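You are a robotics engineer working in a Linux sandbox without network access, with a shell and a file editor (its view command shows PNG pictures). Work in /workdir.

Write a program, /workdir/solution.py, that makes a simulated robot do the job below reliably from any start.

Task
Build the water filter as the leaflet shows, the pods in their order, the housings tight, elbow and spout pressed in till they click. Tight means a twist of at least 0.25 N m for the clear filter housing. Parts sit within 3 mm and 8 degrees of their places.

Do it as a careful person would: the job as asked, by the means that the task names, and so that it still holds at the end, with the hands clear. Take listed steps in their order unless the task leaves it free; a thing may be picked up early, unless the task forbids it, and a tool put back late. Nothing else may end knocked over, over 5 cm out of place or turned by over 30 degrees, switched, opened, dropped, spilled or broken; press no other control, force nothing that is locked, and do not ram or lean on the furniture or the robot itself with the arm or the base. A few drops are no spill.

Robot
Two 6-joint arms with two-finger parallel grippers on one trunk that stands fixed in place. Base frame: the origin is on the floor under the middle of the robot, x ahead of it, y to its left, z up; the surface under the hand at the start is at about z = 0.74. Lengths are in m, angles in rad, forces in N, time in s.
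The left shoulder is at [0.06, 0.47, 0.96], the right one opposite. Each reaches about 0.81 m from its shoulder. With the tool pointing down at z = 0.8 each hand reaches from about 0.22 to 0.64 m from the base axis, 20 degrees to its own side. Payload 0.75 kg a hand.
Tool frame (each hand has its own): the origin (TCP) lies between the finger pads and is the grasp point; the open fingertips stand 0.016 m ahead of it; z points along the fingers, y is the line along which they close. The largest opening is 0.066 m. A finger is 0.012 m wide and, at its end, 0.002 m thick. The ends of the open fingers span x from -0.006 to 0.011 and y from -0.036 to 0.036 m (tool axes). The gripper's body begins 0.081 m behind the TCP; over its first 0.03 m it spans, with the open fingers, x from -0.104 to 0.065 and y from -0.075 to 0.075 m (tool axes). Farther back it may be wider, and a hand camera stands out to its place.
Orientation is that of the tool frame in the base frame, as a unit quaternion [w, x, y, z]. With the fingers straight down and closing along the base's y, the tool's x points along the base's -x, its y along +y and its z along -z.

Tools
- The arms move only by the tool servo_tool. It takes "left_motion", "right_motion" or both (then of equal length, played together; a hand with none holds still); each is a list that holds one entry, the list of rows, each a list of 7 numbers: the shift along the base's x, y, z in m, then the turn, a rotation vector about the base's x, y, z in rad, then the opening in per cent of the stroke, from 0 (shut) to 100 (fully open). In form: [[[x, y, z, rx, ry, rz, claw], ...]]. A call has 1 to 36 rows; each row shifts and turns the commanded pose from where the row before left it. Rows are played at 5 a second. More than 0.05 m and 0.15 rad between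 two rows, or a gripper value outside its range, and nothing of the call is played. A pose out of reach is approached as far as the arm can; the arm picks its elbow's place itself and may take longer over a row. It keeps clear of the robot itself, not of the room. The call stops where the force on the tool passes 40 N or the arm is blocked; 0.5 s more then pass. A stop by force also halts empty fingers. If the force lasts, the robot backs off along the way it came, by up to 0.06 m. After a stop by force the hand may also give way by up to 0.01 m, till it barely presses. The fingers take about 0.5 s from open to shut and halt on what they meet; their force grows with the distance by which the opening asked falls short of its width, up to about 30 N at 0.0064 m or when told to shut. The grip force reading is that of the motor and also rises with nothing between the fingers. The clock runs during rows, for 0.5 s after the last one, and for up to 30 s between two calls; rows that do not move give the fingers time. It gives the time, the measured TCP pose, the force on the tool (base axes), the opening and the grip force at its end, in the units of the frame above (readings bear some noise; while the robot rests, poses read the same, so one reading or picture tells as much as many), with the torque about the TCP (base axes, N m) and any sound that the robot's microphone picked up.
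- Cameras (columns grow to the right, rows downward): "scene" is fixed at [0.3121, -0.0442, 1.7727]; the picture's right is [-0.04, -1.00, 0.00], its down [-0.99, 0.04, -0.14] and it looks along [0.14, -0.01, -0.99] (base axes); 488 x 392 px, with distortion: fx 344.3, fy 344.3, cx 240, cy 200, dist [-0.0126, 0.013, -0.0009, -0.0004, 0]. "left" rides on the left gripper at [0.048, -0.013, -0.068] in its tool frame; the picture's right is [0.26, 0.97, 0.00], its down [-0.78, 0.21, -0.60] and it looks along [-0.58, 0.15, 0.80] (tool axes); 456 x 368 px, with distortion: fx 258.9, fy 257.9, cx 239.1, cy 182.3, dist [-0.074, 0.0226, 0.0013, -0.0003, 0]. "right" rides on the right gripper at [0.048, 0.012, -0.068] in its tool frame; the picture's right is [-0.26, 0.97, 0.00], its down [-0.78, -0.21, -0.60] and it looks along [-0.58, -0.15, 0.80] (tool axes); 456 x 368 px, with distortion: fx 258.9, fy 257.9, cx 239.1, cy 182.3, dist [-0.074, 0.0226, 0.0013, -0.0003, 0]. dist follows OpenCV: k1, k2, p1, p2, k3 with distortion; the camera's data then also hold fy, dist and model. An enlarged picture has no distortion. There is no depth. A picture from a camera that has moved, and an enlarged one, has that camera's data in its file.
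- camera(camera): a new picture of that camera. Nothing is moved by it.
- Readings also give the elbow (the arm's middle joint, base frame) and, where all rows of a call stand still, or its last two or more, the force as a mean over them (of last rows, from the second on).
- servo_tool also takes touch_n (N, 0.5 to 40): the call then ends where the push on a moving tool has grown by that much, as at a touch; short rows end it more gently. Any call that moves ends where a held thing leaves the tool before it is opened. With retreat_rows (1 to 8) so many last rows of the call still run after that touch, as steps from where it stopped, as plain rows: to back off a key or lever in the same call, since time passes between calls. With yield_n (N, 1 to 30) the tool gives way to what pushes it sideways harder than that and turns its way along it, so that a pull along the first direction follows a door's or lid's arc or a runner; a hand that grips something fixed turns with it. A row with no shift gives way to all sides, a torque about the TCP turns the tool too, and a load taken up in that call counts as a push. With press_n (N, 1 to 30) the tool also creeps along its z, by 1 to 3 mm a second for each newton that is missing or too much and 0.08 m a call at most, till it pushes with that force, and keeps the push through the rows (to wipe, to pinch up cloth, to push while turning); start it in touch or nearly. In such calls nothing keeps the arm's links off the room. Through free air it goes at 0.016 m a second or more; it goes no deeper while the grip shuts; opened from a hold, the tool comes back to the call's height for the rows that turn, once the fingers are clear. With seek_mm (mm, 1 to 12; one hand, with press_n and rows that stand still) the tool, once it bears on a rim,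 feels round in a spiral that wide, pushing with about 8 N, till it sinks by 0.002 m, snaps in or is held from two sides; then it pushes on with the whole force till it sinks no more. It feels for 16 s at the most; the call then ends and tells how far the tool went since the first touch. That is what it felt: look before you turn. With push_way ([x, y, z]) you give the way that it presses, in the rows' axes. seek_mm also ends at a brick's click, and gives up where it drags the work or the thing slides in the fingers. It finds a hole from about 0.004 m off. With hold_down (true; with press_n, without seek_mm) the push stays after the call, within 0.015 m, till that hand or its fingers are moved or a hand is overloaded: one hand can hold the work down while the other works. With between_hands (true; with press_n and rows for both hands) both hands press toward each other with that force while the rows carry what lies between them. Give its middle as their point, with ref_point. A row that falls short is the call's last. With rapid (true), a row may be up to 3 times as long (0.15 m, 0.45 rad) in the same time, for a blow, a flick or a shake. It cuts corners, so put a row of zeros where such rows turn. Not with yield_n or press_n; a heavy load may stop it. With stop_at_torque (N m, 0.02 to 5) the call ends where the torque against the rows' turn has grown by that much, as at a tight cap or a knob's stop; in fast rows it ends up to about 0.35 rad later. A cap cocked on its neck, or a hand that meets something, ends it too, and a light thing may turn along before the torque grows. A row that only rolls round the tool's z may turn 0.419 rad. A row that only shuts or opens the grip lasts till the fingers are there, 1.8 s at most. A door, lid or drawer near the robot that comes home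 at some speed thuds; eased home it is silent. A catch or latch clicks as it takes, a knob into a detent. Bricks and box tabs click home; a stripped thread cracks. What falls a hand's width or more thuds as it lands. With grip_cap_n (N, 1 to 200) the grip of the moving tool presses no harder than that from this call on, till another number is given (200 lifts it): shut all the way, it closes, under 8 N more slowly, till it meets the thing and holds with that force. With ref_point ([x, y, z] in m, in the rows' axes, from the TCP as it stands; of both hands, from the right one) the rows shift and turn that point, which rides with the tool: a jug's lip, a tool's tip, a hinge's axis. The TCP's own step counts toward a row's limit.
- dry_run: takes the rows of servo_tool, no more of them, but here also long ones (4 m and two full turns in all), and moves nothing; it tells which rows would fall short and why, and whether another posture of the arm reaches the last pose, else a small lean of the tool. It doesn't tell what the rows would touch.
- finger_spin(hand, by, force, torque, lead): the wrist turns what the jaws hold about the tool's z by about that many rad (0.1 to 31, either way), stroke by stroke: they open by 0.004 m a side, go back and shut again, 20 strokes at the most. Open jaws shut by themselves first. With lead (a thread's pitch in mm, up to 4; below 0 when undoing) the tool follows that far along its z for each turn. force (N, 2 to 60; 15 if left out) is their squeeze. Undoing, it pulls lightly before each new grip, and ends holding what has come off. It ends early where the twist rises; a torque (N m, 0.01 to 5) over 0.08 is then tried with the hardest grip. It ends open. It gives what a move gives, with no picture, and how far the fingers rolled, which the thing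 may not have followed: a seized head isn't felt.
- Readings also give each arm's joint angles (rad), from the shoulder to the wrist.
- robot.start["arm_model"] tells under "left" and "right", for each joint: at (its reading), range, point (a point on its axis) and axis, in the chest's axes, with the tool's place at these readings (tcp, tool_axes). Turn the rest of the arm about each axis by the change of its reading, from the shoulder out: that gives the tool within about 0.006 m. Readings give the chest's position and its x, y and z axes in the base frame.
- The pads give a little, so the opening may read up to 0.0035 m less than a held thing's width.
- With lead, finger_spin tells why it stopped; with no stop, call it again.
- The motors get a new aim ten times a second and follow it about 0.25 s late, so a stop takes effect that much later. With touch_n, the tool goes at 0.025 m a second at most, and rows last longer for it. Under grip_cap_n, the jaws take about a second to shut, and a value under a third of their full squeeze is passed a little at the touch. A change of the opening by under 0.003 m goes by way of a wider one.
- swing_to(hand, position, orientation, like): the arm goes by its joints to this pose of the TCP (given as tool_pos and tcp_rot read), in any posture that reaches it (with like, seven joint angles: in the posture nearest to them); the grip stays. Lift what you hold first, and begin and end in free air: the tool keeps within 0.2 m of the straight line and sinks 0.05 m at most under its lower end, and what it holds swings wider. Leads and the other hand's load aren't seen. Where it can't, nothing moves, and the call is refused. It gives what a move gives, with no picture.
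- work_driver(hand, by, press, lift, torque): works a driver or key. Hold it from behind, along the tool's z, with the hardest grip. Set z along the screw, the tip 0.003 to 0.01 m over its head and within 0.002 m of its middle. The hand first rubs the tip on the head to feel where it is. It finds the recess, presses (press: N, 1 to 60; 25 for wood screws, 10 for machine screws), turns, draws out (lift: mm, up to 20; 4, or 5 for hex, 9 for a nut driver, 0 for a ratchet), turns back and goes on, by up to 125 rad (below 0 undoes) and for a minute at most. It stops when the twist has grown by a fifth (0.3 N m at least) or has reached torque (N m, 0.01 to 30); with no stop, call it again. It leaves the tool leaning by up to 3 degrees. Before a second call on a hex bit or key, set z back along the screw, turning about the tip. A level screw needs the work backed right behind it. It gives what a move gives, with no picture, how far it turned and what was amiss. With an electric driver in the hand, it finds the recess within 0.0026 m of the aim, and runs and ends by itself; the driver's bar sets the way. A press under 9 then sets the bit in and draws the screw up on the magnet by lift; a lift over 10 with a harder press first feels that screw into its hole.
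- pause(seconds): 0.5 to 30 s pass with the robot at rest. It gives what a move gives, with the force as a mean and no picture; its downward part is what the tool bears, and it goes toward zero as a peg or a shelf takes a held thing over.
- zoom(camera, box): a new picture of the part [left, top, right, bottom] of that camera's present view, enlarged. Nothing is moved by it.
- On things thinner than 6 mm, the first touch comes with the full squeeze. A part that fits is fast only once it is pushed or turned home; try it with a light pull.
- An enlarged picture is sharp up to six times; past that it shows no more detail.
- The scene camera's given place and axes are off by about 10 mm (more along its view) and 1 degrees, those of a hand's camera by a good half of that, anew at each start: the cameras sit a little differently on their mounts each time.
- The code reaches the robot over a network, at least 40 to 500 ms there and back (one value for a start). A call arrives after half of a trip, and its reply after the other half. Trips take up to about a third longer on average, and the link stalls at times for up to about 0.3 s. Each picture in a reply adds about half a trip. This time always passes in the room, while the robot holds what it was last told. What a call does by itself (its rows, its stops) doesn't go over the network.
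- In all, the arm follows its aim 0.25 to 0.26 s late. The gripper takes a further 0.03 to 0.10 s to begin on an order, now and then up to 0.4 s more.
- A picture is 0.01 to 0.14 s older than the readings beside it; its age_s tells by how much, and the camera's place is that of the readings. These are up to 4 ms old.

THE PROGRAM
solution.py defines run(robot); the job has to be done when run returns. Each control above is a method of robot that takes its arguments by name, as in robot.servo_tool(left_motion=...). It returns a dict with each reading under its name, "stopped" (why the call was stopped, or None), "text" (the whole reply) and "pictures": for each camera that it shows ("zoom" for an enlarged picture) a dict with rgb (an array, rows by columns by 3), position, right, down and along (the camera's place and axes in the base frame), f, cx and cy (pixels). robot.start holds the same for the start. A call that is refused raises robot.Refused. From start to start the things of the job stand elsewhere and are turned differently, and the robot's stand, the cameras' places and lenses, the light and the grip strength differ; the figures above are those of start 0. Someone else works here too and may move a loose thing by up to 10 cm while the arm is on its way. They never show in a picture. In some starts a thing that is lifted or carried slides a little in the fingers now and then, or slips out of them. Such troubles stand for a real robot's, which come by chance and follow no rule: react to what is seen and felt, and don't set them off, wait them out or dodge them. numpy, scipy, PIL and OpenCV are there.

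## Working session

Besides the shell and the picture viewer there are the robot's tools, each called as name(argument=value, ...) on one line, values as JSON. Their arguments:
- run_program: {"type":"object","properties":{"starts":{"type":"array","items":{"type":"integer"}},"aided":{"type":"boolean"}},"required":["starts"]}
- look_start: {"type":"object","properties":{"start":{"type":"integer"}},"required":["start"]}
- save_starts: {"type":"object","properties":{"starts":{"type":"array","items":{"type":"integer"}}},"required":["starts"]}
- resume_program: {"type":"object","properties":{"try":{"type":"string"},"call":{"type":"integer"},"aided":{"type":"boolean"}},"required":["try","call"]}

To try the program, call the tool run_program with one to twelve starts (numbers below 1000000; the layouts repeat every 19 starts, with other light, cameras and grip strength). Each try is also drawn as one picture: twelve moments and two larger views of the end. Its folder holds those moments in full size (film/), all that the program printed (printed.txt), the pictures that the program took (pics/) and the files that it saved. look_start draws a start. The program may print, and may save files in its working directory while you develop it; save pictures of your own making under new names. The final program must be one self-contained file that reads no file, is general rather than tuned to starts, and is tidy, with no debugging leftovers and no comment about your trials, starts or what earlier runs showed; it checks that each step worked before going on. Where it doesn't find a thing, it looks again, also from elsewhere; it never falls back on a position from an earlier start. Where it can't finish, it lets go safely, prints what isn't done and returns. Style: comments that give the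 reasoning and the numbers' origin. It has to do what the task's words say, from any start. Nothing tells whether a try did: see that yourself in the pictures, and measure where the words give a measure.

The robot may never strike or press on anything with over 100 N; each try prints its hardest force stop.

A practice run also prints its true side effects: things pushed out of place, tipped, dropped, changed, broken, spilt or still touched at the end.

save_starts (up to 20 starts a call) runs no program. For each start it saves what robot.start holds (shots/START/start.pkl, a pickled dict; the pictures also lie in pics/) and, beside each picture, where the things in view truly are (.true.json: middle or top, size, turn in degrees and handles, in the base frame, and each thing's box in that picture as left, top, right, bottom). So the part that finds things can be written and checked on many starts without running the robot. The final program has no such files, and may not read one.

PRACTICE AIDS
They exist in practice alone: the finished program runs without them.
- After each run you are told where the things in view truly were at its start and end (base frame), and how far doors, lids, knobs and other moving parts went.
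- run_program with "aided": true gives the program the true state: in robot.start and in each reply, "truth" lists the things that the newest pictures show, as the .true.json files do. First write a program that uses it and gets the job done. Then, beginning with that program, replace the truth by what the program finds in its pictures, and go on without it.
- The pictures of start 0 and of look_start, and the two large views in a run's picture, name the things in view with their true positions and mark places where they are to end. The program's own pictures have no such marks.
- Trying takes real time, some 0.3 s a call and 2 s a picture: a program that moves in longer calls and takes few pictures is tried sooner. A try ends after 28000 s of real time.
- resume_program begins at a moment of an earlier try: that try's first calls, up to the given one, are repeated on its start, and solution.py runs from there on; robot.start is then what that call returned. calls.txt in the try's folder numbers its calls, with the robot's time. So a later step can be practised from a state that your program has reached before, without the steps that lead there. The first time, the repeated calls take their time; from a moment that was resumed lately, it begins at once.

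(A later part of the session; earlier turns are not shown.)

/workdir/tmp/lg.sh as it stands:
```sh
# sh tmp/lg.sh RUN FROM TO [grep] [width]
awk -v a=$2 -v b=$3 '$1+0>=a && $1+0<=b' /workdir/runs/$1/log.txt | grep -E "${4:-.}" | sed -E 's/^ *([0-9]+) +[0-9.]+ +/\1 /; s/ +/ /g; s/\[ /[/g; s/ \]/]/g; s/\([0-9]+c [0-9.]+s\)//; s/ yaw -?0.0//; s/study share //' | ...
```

```bash
cd /workdir && sh tmp/lg.sh 027_start20 357 650 "core|inspect|entered|advance|fill" 150 | sed -E 's/vs mouth \[[^]]*\]//'; sh tmp/lg.sh 027_start20 585 650 "study" 200
```

```text
357 CHECKPOINT fill orange pod at station 3 real 971s cpu 103s mem 367MB
357 fill orange pod at station 3
365 advance -> off [-0.8 0.2 0.1] 0.1deg F [-2.9 -2.3 3.7] 
372 core tube share 0.72 tilt 0.2 top [0.1 -0.2]
382 advance -> off [1. -0.5 -0.6] 0.2deg F [1.1 0.8 1.6] 
384 entered -> True 
387 advance -> off [0.4 -0.4 -0.6] 0.1deg F [-1.6 -0.4 3.8] 
393 inspect orange pod True share 0.70 tilt 0.1 |  foot [0.5 0.1 0.1] 
394 CHECKPOINT fill green pod at station 3 real 1060s cpu 109s mem 367MB
394 fill green pod at station 3
403 advance -> off [0.1 0.3 1.] 0.1deg F [-4.3 4.2 1.5] 
424 advance -> off [-1.7 1.8 0.4] 0.2deg F [-4.8 -4.5 2.4] 
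431 core tube share 0.63 tilt 0.3 top [0.1 -0.3]
436 advance -> off [-0.2 0.4 0.8] 0.2deg F [0.1 1.3 1.8] 
438 entered -> True 
441 advance -> off [-1.1 0.7 -0.2] 0.3deg F [1.9 0.6 2.3] 
447 inspect green pod True share 0.71 tilt 0.7 |  foot [-0.5 1.2 0.1] 
448 CHECKPOINT fill yellow pod at station 3 real 1187s cpu 120s mem 367MB
448 fill yellow pod at station 3
457 advance -> off [-0.7 -0.9 -0.1] 0.3deg F [-2.8 -3.9 2.7] 
464 core tube share 0.59 tilt 0.3 top [-0.6 0.6]
472 advance -> off [-0.9 -0. 0.5] 0.1deg F [0.2 0.6 2.] 
474 entered -> True 
477 advance -> off [-1. 1.4 -0.4] 0.3deg F [0.4 -0.6 2.9] 
483 inspect yellow pod True share 0.69 tilt 0.8 |  foot [-0.2 1.9 -0.] 
484 CHECKPOINT fill purple pod at station 3 real 1267s cpu 125s mem 367MB
484 fill purple pod at station 3
496 advance -> off [-0.3 1. -1.5] 0.4deg F [0.9 0.1 2.2] 
503 core tube share 0.53 tilt 0.9 top [-0.8 1.7]
509 advance -> off [-0.1 0.3 1.] 0.3deg F [1.2 0.9 1.4] 
511 entered -> True 
513 advance -> off [-0.9 1.6 0.6] 0.3deg F [0.6 0.2 1.7] 
519 inspect purple pod True share 0.69 tilt 0.4 |  foot [-0.2 1.8 -0.1] 
520 CHECKPOINT fill cap at station 1 real 1340s cpu 132s mem 367MB
520 fill cap at station 1
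529 advance -> off [-0.7 1.3 -0.1] 0.4deg F [-2.8 3.9 2.1] 
535 core white cartridge share 0.57 tilt 0.5 top [0.4 -0.3]
542 advance -> off [0.2 -1.8 0.1] 0.2deg F [2.3 -1.9 4.9] 
544 entered -> True 
550 inspect cap True share 0.68 tilt 0.3 |  foot [0.5 -1.8 0.3] 
551 CHECKPOINT fill cap at station 2 real 1401s cpu 136s mem 367MB
551 fill cap at station 2
560 advance -> off [-0.1 0.9 0.4] 0.3deg F [-11.2 5.9 2.2] 
566 core black cartridge share 0.61 tilt 0.3 top [0.3 -0.]
573 advance -> off [1.3 -0.6 1.] 0.4deg F [1.5 -1.9 2.7] 
575 entered -> True 
581 inspect cap True share 0.67 tilt 0.4 |  foot [1.8 -0.6 0.2] 
582 CHECKPOINT fill cap at station 3 real 1498s cpu 146s mem 367MB
582 fill cap at station 3
592 advance -> off [-0.1 1.1 1.] 0.4deg F [-11.2 -4.1 3.2] 
598 core purple pod share 0.49 tilt 0.3 top [-5. 2.3]
605 advance -> off [1.2 1.4 7.6] 1.2deg F [-1.5 -0.9 7.2] 
608 entered -> False 
611 core purple pod share 0.48 tilt 0.6 top [-3.2 -0.3]
616 advance -> off [2. 0.8 7.6] 1.3deg F [-4.8 -5.6 8.7] 
619 entered -> False 
622 core purple pod share 0.46 tilt 0.7 top [-2.4 -1.8]
627 advance -> off [1.7 1.2 7.7] 1.4deg F [-1.6 -1.1 6.8] 
630 entered -> False 
633 core purple pod share 0.49 tilt 0.8 top [-0.2 -2.1]
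639 advance -> off [1.9 0.9 7.6] 1.1deg F [0.9 1.4 6.1] 
642 entered -> False 
591 [0.62] | cap d[0.7 1.4 -0.6] r2.1 tilt 40.5 
595 [0.39] | cap d[-0.6 -0.1 0.9] r2.2 tilt 43.0 
595 [0.4] | cap d[-0.1 3.8 0.3] r2.0 tilt 42.8 
598 [0.43 0.65] | cap d[-0.8 -1.4 -0.2] r0.4 tilt 1.0 | plate [2.5 1.7 -1.6 6.4] cam [0.2 -0.2 -2.2] | vs mouth [-6.2 -3. 15.] foot [-6.2 -3. 24.] 
598 [0.45 0.65] | cap d[-0.3 -1.9 -0.4] r0.1 tilt 1.1 | plate [0.3 0.2 0. 1.3] cam [0.5 -0.1 -0.1] | vs mouth [-6.3 -3.7 14.9] foot [-6.3 -3.7 23.9] 
603 [0.46 0.68] | cap d[-0.4 0.1 0.] r0.1 tilt 0.4 | plate [-0.3 0. 0.1 -1.9] cam [0.4 -0.1 -1.9] | vs mouth [0.5 0.3 8.2] foot [-4.5 2.7 17.2] 
603 [0.46 0.68] | cap d[-0.2 0.1 0.] r0.1 tilt 0.4 | plate [0.1 0. -0. 0.5] cam [0.2 0. -0.] | vs mouth [0.4 0.3 8.2] foot [-4.6 2.6 17.2] 
608 [0.46 0.66] | cap d[-0.4 0.1 0.] r0.1 tilt 0.9 | plate [-0.4 0. 0.1 -1.9] cam [0.2 -0. -1.6] | vs mouth [2.8 -1.2 -0.9] foot [-2.2 1.1 8.1] 
608 [0.46 0.67] | cap d[-0.3 0. 0.] r0.1 tilt 0.9 | plate [0. 0.1 0.1 0.3] cam [0.1 0. 0.] | vs mouth [2.7 -1.3 -0.9] foot [-2.3 1. 8.1] 
611 [0.47 0.66] | cap d[-0. 0. -0.] r0.1 tilt 0.4 | plate [0.1 0.3 -0.8 -0.2] cam [0.2 0.4 -2.4] | vs mouth [-0.8 -0.4 6.4] foot [-5.8 1.9 15.4] 
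611 [0.48 0.66] | cap d[0.2 -0.1 -0.] r0.1 tilt 0.5 | plate [0.1 0.1 0. 0.3] cam [0.1 0.1 0.] | vs mouth [-0.7 -0.6 6.3] foot [-5.7 1.7 15.3] 
614 [0.47 0.66] | cap d[0. 0. 0.] r0.1 tilt 0.4 | plate [-0.1 -0.1 0.7 -0.] cam [0.5 0.3 -1.6] | vs mouth [-0.3 0. 6.3] foot [-3.5 -0.3 15.3] 
614 [0.48 0.66] | cap d[0.2 -0.1 0.] r0.1 tilt 0.5 | plate [0.1 0.1 0.1 0.4] cam [0.2 0. 0.1] | vs mouth [-0.3 -0.1 6.2] foot [-3.5 -0.4 15.2] 
619 [0.45 0.65] | cap d[-0.5 0.3 0.] r0.1 tilt 0.4 | plate [-0.2 0.1 0.2 -0.6] cam [0.5 0. -1.3] | vs mouth [3.2 -2.1 -0.9] foot [-0.1 -2.4 8.1] 
619 [0.45 0.65] | cap d[-0.7 0.4 0.] r0.1 tilt 0.4 | plate [-0.1 -0. 0. -0.4] cam [-0.1 -0.1 -0.] | vs mouth [3.2 -2. -0.9] foot [-0.1 -2.2 8.1] 
622 [0.47 0.67] | cap d[0.3 -0.2 0.] r0.1 tilt 0.6 | plate [-0.1 0. -0.7 -0.5] cam [0.1 0.7 -1.7] | vs mouth [1.3 0.3 7.5] foot [-1.9 0. 16.5] 
622 [0.49 0.66] | cap d[0.8 -0.5 -0.1] r0.1 tilt 0.8 | plate [0.2 0.1 0. 0.5] cam [0.2 0.1 0.1] | vs mouth [1.6 0. 7.4] foot [-1.6 -0.2 16.4] 
625 [0.43 0.64] | cap d[-0.3 0.2 0.1] r0.1 tilt 0.9 | plate [0.1 -0.1 0.4 1.] cam [0.6 0.5 -1.2] | vs mouth [-0.7 -0.3 5.1] foot [-3.1 -2.1 14.1] 
625 [0.43 0.65] | cap d[-0.4 0.3 0.1] r0.2 tilt 0.9 | plate [-0. -0. 0. -0.2] cam [-0. -0. -0.] | vs mouth [-0.7 -0.2 5.2] foot [-3.2 -2. 14.2] 
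630 [0.47 0.66] | cap d[0. -0.2 -0.] r0.1 tilt 0.8 | plate [-0.4 -0. 0.1 -1.2] cam [0.4 0.2 -1.1] | vs mouth [3.9 -1.2 -0.8] foot [1.5 -3. 8.2] 
630 [0.47 0.66] | cap d[0. -0.1 -0.1] r0.2 tilt 0.9 | plate [-0.1 0. 0. -0.1] cam [-0. -0. -0.] | vs mouth [3.9 -1.1 -0.9] foot [1.5 -2.9 8.1] 
633 [0.46 0.66] | cap d[-0.4 0.2 0.1] r0.1 tilt 0.8 | plate [-0.3 -0.1 -0.6 -1.8] cam [-0.3 0.7 -1.6] | vs mouth [0.6 1.3 7.6] foot [-1.8 -0.4 16.6] 
633 [0.47 0.66] | cap d[-0.5 0.2 0.] r0.0 tilt 0.9 | plate [-0.1 -0.1 -0.1 -0.5] cam [-0.2 0.2 0.] | vs mouth [0.7 1.5 7.6] foot [-1.8 -0.3 16.6] 
637 [0.45 0.69] | cap d[0. 0. -0.] r0.0 tilt 0.8 | plate [0.3 0. 0.7 1.] cam [0.1 0.3 -1.1] | vs mouth [-0.2 -0.3 4.9] foot [-0.4 -2.5 13.9] 
637 [0.47 0.69] | cap d[0.3 -0.1 -0.] r0.0 tilt 0.8 | plate [0.1 0.1 0.1 0.3] cam [0.1 0.1 0.1] | vs mouth [-0.1 -0.5 4.9] foot [-0.3 -2.6 13.8] 
642 [0.46 0.66] | cap d[-0.2 0.1 0.] r0.1 tilt 0.6 | plate [-0. 0.1 -0.2 0.7] cam [0.3 0.4 -1.3] | vs mouth [3.2 -1.8 -1.] foot [3. -3.9 8.] 
642 [0.45 0.67] | cap d[-0. 0. 0.] r0.1 tilt 0.7 | plate [0. 0. 0. 0.1] cam [-0. 0.1 0.1] | vs mouth [3.3 -1.9 -1.] foot [3.1 -4. 8.] 
646 [0.23] | cap d[-0.4 1.6 0.4] r1.4 tilt 1.0 
646 [0.23] | cap d[-0.5 1.9 0.5] r1.8 tilt 1.4 
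649 [0.24] | cap d[-0.4 1.5 0.4] r1.7 tilt 1.1 
649 [0.24] | cap d[-1.4 4.1 0.5] r1.9 tilt 1.3 
```

```bash
cd /workdir && wc -l parts/* exp/dev.py && ls tmp | head -100
```

```text
   107 parts/10_maths.py
   153 parts/20_shapes.py
   109 parts/25_kit.py
   284 parts/30_vision.py
   197 parts/40_arm.py
    66 parts/45_cameras.py
   225 parts/50_world.py
   212 parts/60_planning.py
   312 parts/70_hand.py
   323 parts/80_job.py
   195 exp/dev.py
  2183 total
a.png
b.png
ba.py
c1.pkl
c1.py
c2.py
c7.pkl
cal.pkl
cfg.json
col.py
dl.py
e.py
ed.py
em.py
f.py
fing.pkl
g.py
g0.png
g12.png
g18.png
g6.png
geo.py
geo2.py
h1.py
h2.py
k.py
lg.sh
lib.py
m.png
m.py
mem.sh
mem.txt
mk.py
mock
mock.py
mockall.sh
mont.py
o1
o2
p1.py
parts_026
r.py
rs.py
sc0.pkl
sc12.pkl
sc2.pkl
sc3.pkl
sm.py
sol.py
t.py
t1.py
t10.py
t2.py
t3.py
t4.py
t5.py
t6.py
t7.py
t8.py
t9.py
tau.py
tq.py
tr.py
ts.py
tt.py
tw.py
v
v1.py
v2.py
w.py
```

```bash
cd /workdir && cat parts/10_maths.py parts/20_shapes.py parts/25_kit.py
```

```text
"""Builds the three-stage water filter with two arms."""
from collections import namedtuple
from copy import copy
from functools import cache
from itertools import combinations

import cv2
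import numpy as np
from scipy.optimize import least_squares
from scipy.spatial import ConvexHull, cKDTree
from scipy.spatial.transform import Rotation

X, Y, Z = np.eye(3)
MM = 1e-3
DEG = np.pi / 180


class Setback(Exception):
    """A step went wrong; the caller looks again and has another go."""


# ---------------------------------------------------------------- poses
# A pose is a 4x4 matrix. All helpers also take stacks of their arguments.

def norm(v):
    return np.sqrt(np.sum(np.square(v), -1))


def unit(v):
    v = np.asarray(v, float)
    return v / (norm(v)[..., None] + 1e-12)


def wrap(angle):
    return (angle + np.pi) % (2 * np.pi) - np.pi


def rot(vector):
    vector = np.asarray(vector, float)
    return Rotation.from_rotvec(vector.reshape(-1, 3)).as_matrix().reshape(vector.shape + (3,))


def rotvec(R):
    return Rotation.from_matrix(R[..., :3, :3]).as_rotvec()


def pose(R=np.eye(3), p=(0, 0, 0)):
    T = np.zeros(np.broadcast_shapes(np.shape(R)[:-2], np.shape(p)[:-1]) + (4, 4))
    T[..., :3, :3], T[..., :3, 3], T[..., 3, 3] = R, p, 1
    return T


def shift(p):
    return pose(p=p)


def turn(axis, angle):
    return pose(rot(np.multiply.outer(angle, axis)))


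def inv(T):
    R = np.swapaxes(T[..., :3, :3], -1, -2)
    return pose(R, -(R @ T[..., :3, 3:])[..., 0])


def apply(T, points):
    origin = T[:3, 3] if T.ndim == 2 else T[..., None, :3, 3]
    return np.asarray(points, float) @ np.swapaxes(T[..., :3, :3], -1, -2) + origin


def nudged(T, step):
    """T shifted by step[:3] and turned about its own origin by step[3:], in base axes."""
    step = np.asarray(step, float)
    return pose(rot(step[..., 3:]) @ T[..., :3, :3], T[..., :3, 3] + step[..., :3])


def step_between(A, B):
    return np.concatenate([(B - A)[..., :3, 3], rotvec(B @ inv(A))], -1)


def swivel(T, point, vector):
    """T turned by a rotation vector about a point."""
    return shift(point) @ pose(rot(vector)) @ shift(-np.asarray(point)) @ T


def angle_between(a, b):
    return np.arctan2(norm(np.cross(a, b)), np.sum(a * b, -1))


def arc(a, b):
    """The shortest rotation vector that takes direction a to direction b."""
    axis = np.cross(a, b)
    return (unit(axis) if norm(axis) > 1e-9 else X) * angle_between(a, b)


def along(axis, p=(0, 0, 0)):
    """A pose at p whose z is the given axis."""
    return pose(rot(arc(Z, unit(axis))), p)


def leaning(heading, tilt, roll=0.0):
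    """Tool pose whose fingers point down, raised by tilt toward the heading."""
    return turn(Z, heading) @ turn(Y, np.pi - np.asarray(tilt)) @ turn(Z, roll)


def grid(*axes):
    return np.stack(np.meshgrid(*axes, indexing="ij"), -1).reshape(-1, len(axes))
# ---------------------------------------------------------------- shapes
# One description of each thing serves to recognise it, to tell what it hides
# from a camera and to keep the arms off it. Sizes are given in millimetres.

class Solid:
    """A convex block from its corners (x, y, z), or a body turned about z from a convex section (r, z).

    shows names the edges that pictures have of it: "all", "outline", "sides" or None.
    """

    def __init__(self, corners, colour=None, at=np.eye(4), shows="all", opaque=True):
        hull = ConvexHull(np.array(corners, float) * MM)
        self.hull, self.corners = hull, hull.points[hull.vertices]
        self.faces = np.unique(hull.equations.round(7), axis=0)
        self.turned = self.corners.shape[1] == 2
        self.colour, self.at, self.back, self.shows, self.opaque = colour, at, inv(at), shows, opaque
        self.creases = self.rims() if self.turned else self.ridges()

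    def moved(self, T):
        twin = copy(self)
        twin.at, twin.back = T @ self.at, inv(T @ self.at)
        return twin

    def distance(self, points):
        """Negative inside; outside it errs only on the short side."""
        p = apply(self.back, points)
        if self.turned:
            p = np.stack([np.hypot(p[:, 0], p[:, 1]), p[:, 2]], -1)
        planes = (self.faces[:, :-1] @ p.T + self.faces[:, -1:]).max(0)
        box = norm(p - np.clip(p, self.hull.min_bound, self.hull.max_bound))
        return np.where(planes > 0, np.maximum(planes, box), planes)

    def rims(self):
        """Samples of the edges: place, direction and the normals of the two faces that meet there."""
        sides = unit(np.roll(self.corners, -1, 0) - self.corners)
        found = []
        for (r, z), before, after in zip(self.corners, np.roll(sides, 1, 0), sides):
            if r > 0:
                out = spokes(r, 1.2 * MM)
                found.append(np.stack([r * out + z * Z, np.cross(Z, out),
                                       before[1] * out - before[0] * Z, after[1] * out - after[0] * Z], 1))
        return np.concatenate(found)

    def ridges(self):
        hull, found = self.hull, []
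        for i, neighbours in enumerate(hull.neighbors):
            for j in neighbours[neighbours > i]:
                normals = hull.equations[[i, j], :3]
                if normals[0] @ normals[1] < 0.99:
                    a, b = hull.points[np.intersect1d(hull.simplices[i], hull.simplices[j])]
                    found.append(np.stack(np.broadcast_arrays(dotted(a, b, 2 * MM), unit(b - a), *normals), 1))
        return np.concatenate(found)

    def edges(self, eye):
        """Place, direction and outward side of the edges that face an eye."""
        eye = apply(self.back, eye)
        place, way, first, second = np.moveaxis(self.creases, 1, 0)
        a, b = (np.sum((eye - place) * normal, 1) > 0 for normal in (first, second))
        keep = {"all": a | b, "outline": a ^ b}.get(self.shows, np.zeros_like(a))
        found = [np.stack([place, way, first + second], 1)[keep]]
        r = self.hull.max_bound[0]
        heights = self.corners[self.corners[:, 0] == r, 1]
        if self.turned and self.shows and len(heights) == 2 and norm(eye[:2]) > r:
            for angle in np.arctan2(eye[1], eye[0]) + np.array([1, -1]) * np.arccos(r / norm(eye[:2])):
                out = np.cos(angle) * X + np.sin(angle) * Y
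                line = dotted(*(r * out + np.outer(heights, Z)), 1.2 * MM)
                found.append(np.stack(np.broadcast_arrays(line, Z, out), 1))
        found = np.concatenate(found) @ self.at[:3, :3].T
        found[:, 0] += self.at[:3, 3]
        return found

    def surface(self, spacing):
        if self.turned:
            section = np.concatenate([dotted(a, b, spacing)[1:]
                                      for a, b in zip(self.corners, np.roll(self.corners, 1, 0))])
            return apply(self.at, np.concatenate([r * spokes(r, spacing) + z * Z for r, z in section if r >= 0]))
        corners = apply(self.at, self.corners)
        points = np.concatenate([corners] + [dotted(a, b, spacing)[1:-1] for a, b in combinations(corners, 2)])
        return points[self.distance(points) > -0.1 * MM]


def spokes(r, spacing):
    angles = np.linspace(0, 2 * np.pi, 4 * max(2, int(1.6 * r / spacing)), endpoint=False)
    return np.outer(np.cos(angles), X) + np.outer(np.sin(angles), Y)


def dotted(a, b, spacing):
    return np.linspace(a, b, int(norm(b - a) / spacing) + 2)


def block(x, y, z, colour=None, **options):
    return Solid(grid(x, y, z), colour, **options)


def drum(r, low, high, colour=None, bevel=0, bore=0, mouth=0, **options):
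    """A cylinder with bevelled rims and, if asked, a bore with a chamfered mouth."""
    inner = bore or bevel - r
    return Solid([corner for z, way in ((low, 1), (high, -1)) for corner in
                  ((r - bevel, z), (r, z + way * bevel), (inner + mouth, z), (inner, z + way * mouth))],
                 colour, **options)


def rod(a, b, r):
    a, b = np.array(a, float), np.array(b, float)
    return drum(r, 0, norm(b - a), at=along(b - a, a * MM), shows="sides")


class Shape:
    def __init__(self, name, solids, spacing=8 * MM):
        self.name, self.solids = name, solids
        points = np.concatenate([solid.surface(spacing) for solid in solids])
        self.surface = points[np.unique((points / (0.4 * spacing)).round(), axis=0, return_index=True)[1]]
        self.low, self.high = points.min(0), points.max(0)
        self.box, self.middle = grid(*zip(self.low, self.high)), (self.low + self.high) / 2

    def edges(self, eye):
        found = [solid.edges(eye) for solid in self.solids]
        colours = [list(COLOURS).index(solid.colour) for solid in self.solids]
        return np.concatenate(found), np.repeat(colours, [len(edges) for edges in found])


class Thing:
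    """A shape at a pose."""

    def __init__(self, shape, T):
        self.shape, self.T = shape, T

    @property
    def middle(self):
        return apply(self.T, self.shape.middle)


def nearby(points, things, reach, opaque=False):
    """For each thing that some of the points may be within reach of: it, those points' numbers and distances."""
    if not len(points) or not things:
        return
    things, columns = list(things), np.ascontiguousarray(points.T)
    boxes = apply(np.array([thing.T for thing in things]), [thing.shape.box for thing in things])
    lows, highs = boxes.min(1) - reach, boxes.max(1) + reach
    for k in np.flatnonzero(np.all((lows < columns.max(1)) & (highs > columns.min(1)), 1)):
        index = np.flatnonzero(np.all((columns > lows[k, :, None]) & (columns < highs[k, :, None]), 0))
        solids = [solid for solid in things[k].shape.solids if solid.opaque or not opaque]
        if len(index) and solids:
            local = apply(inv(things[k].T), points[index])
            yield things[k], index, np.min([solid.distance(local) for solid in solids], 0)


def gaps(points, things, reach=0.01):
    """Each point's distance from the nearest of the things, up to reach."""
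    gap = np.full(len(points), reach)
    for _, index, distance in nearby(points, things, reach):
        gap[index] = np.minimum(gap[index], distance)
    return gap
# ---------------------------------------------------------------- the kit
# Sizes and colours of the kit, as measured in enlarged pictures. A colour is its hue
# and the tolerance on it in degrees, then the ranges of its saturation and of its
# brightness, with the base plate taken as white.
COLOURS = {
    None: (0, 999, -1, 2, -1, 9),
    "red": (8, 11, 0.38, 2, 0.12, 9),
    "orange": (23, 8, 0.56, 2, 0.2, 9),
    "yellow": (48, 9, 0.5, 2, 0.2, 9),
    "green": (125, 30, 0.22, 2, 0.08, 9),
    "blue": (220, 18, 0.28, 2, 0.1, 9),
    "purple": (272, 22, 0.24, 2, 0.1, 9),
    "white": (0, 999, -1, 0.19, 0.33, 9),
    "black": (0, 999, -1, 0.3, -1, 0.4),
    "wood": (31, 14, 0.25, 0.7, 0.15, 9),
}
# Heights. The plate fixes the frame that all is measured in, so only their differences count.
TABLE_TOP, BOARD_TOP, PLATE_TOP = 0.74, 0.752, 0.7817
STATIONS, PORTS = (90, 0, -90), (152.3, -152.3)   # along the plate, from IN to OUT
BOSS, STEM = 14, 18

PLATE = Shape("base plate", [
    block((-45.4, 45.4), (-175.5, 175.5), (-29.7, 0), "white"),
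    *(Solid([(23.5, 0), (23.5, 12), (21.5, BOSS), (7, BOSS), (5.5, 12.5), (5.5, 0)], "white", shift(y * MM * Y))
      for y in STATIONS),
    *(drum(15, 0, 0.1, colour, bore=8.6, at=shift(y * MM * Y), shows="outline")
      for y, colour in zip(PORTS, ("green", "black")))])
BOARD = Shape("board", [block((-168, 168), (-351, 351), (-12, 0), "wood")], 0.05)


class Kind(Shape):
    """A kind of part. Its origin is the middle of its foot, and z points up when it is in place.

    rests: the tilts about its x (degrees) at which it lies still on a flat surface.
    grips: see Grip, the better ones first.
    """

    def __init__(self, name, solids, rests, grips, two_ended=False, pointed=False):
        super().__init__(name, solids)
        self.rests, self.grips, self.two_ended, self.pointed = np.array(rests) * DEG, grips, two_ended, pointed
        self.length = self.high[2]
        self.anchor = solids[0].surface(4 * MM).mean(0)    # the spot that pictures tell best


# Where the pads take a part, in mm: the height on its axis, its width there and how far ahead
# of the TCP that spot lies (the fingers end at 16). cost marks the less secure grips; the
# fingertip ones are for parts at the edge of the reach. pitches are the angles between the
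# fingers and the axis, bearings the sides that the hand can come from, aside is how far
# the spot is off the axis, and edgeward how far it is off the pads' middle line.
Grip = namedtuple("Grip", "height width ahead cost pitches bearings aside edgeward",
                  defaults=(0, [*range(-150, 0, 10), *range(0, 120, 5), *range(120, 190, 10)], range(0, 360, 10), 0, 0))

RING = Kind("ring", [Solid([(26 + 2 * np.cos(a), 2 + 2 * np.sin(a)) for a in np.arange(16) * np.pi / 8],
                           "red", shows="outline")], [0],
            [Grip(2, 56, 11.5), Grip(2.6, 56, 14.7, 3, edgeward=3)], two_ended=True)
TUBE = Kind("tube", [drum(5, 0, 103, bevel=1)], [90], [Grip(76, 10, 7), Grip(70, 10, 14.5, 3)], two_ended=True)
CARTRIDGES = [Kind(f"{colour} cartridge", [drum(19.5, 0, 80, colour, 1, 5.5, 2)], [0, 90],
                   [Grip(60, 39, 8), Grip(40, 39, 9, 1), Grip(69, 39, 11, 4)], two_ended=True) for colour in ("white", "black")]
PODS = [Kind(f"{colour} pod", [drum(19.4, 0, 20, colour, 1, 5.5, 2), drum(19.5, 1, 3), drum(19.5, 17, 19)], [0, 90],
             [Grip(12, 39, 10), Grip(15, 39, 12.5, 3)], two_ended=True)
        for colour in ("orange", "green", "yellow", "purple")]
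CAP = Kind("cap", [drum(10, 0, 16, "blue", 1), drum(18, 0, 3, "blue")], [0, 122, 180],
           [Grip(11.5, 20, 12), Grip(1.5, 36, 12, 3), Grip(13, 20, 13, 3, range(24, 48))])
HOUSING = Kind("housing", [drum(29, 0, 14, "white", 0.3, 23.7), Solid(
    [(-22, 14), (28, 14), (28, 107), (26.3, 111.3), (22, 113), (-22, 113)], opaque=False, shows="outline")],
    [0, 90.6, 180], [Grip(84, 56, 8), Grip(56, 56, 9, 1), Grip(42, 56, 11, 4)])
ELBOW = Kind("elbow", [Solid([(-8, 18), (10, 18), (10, 41), (8, 43), (-8, 43)], "green"), drum(6, 0, 18, "green"),
                       drum(8, 0, 27, "green", 1, 4, at=along(-X, 33.5 * MM * Z))], [90, -90],
             [Grip(33, 20, 9, bearings=[*range(-30, 40, 10), *range(150, 220, 10)]),
              Grip(33.5, 37, 12, 1.5, bearings=(90, -90), aside=-8.5)], pointed=True)
BEND = [(0, 0, 42), *((28.5 * np.cos(a) - 28.5, 0, 115 + 28.5 * np.sin(a)) for a in np.linspace(0, np.pi, 9)),
        (-57, 0, 108)]
SPOUT = Kind("spout", [drum(10, 18, 42), drum(6, 0, 18), *(rod(a, b, 4.5) for a, b in zip(BEND, BEND[1:]))],
             [92, -92], [Grip(31, 20, 9), Grip(31, 20, 12, 1.5)], pointed=True)

RACK = Shape("rack", [block((-76, 76), (-17, 17), (0, 24), "wood")])
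BAR = Shape("bar", [block((-36, 36), (-10, 10), (0, 8), "wood")])
PAGE = turn(Y, -61 * DEG)
LEAFLET = Shape("leaflet", [
    Solid([(x, y, z) for x, z in ((1, -2), (150, 267), (200, -2)) for y in (-209, 209)], shows=None),
    block((1, 308), (-209, 209), (-2, 0), "white", at=PAGE, shows="outline")], 0.05)
# Its printed frame and its view from above tell the sheet's rim from the other lines.
PRINT = [block((11, 98), (-200, 200), (-0.1, 0), "white", at=PAGE, shows="outline"),
         block((32, 69), (-195.5, -57), (-0.1, 0), at=PAGE, shows="outline"),
         *(drum(10.5, -0.1, 0, "white", at=PAGE @ shift(MM * (50.5 * X + y * Y)), shows="outline")
           for y in (-91.5, -127, -162))]
# The table stands in a corner of the room. These two are given from the board's middle.
TABLE = Shape("table", [block((-215, 540), (-700, 700), (-60, -12), shows=None)], 0.5)
WALL = Shape("wall", [block((-700, 540), (-900, -660), (-60, 900), shows=None, opaque=False)], 0.5)
TRUNK = Shape("trunk", [block((-300, 190), (-620, 620), (600, 835), shows=None, opaque=False)], 0.5)
# Cloths and a tray lie on either side of the board; these blocks keep the arms above them.
CLUTTER = Shape("clutter", [block((-200, 400), (395, 700), (-12, 55), shows=None, opaque=False),
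                            block((-200, 440), (-700, -354), (-12, 25), shows=None)], 0.5)
# The holders that the kit comes in, with the places of the parts on them.
HOLDERS = [(RACK, [(TUBE, shift(MM * (x * X + 6 * Z))) for x in (-53, 0, 53)]),
           (RACK, [(ELBOW, shift(MM * (6 * Z - 53 * X))), (SPOUT, shift(MM * (6 * Z + 53 * X)) @ turn(Z, np.pi))]),
           *[(BAR, [(RING, shift(8 * MM * Z))])] * 3]

# The gripper in the tool's frame; a finger is given as z, span in x and thickness, its tip at y = 0.
FINGER = ((16, (-2.5, 8.5), 2), (0, (-9, 14), 10), (-20, (-17, 20), 19), (-50, (-29, 29), 26), (-73, (-22, 22), 26))
FINGERS = [Shape("finger", [Solid([corner for z, xs, thick in FINGER for x in xs for corner in (
    (x, side * 0.05 * (16 - z), z), (0.8 * x, side * thick, z))])], 10 * MM) for side in (1, -1)]
PALMS = [Shape("palm", [
    block((-20, 20), (-75, 75), (-100, -73)),       # rail
    Solid([(x, y, z) for x, z in ((20, -100), (20, -88), (53, -70), (57, -70), (65, -83), (54, -94))
           for y in ys]),                           # camera
    block((-42, 30), (-35, 35), (-200, -85)),       # motor and wrist
    block((-118, -40), (-30, 30), (-140, -92))],    # bracket
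    18 * MM) for ys in ((-24, -4), (4, 24))]
```

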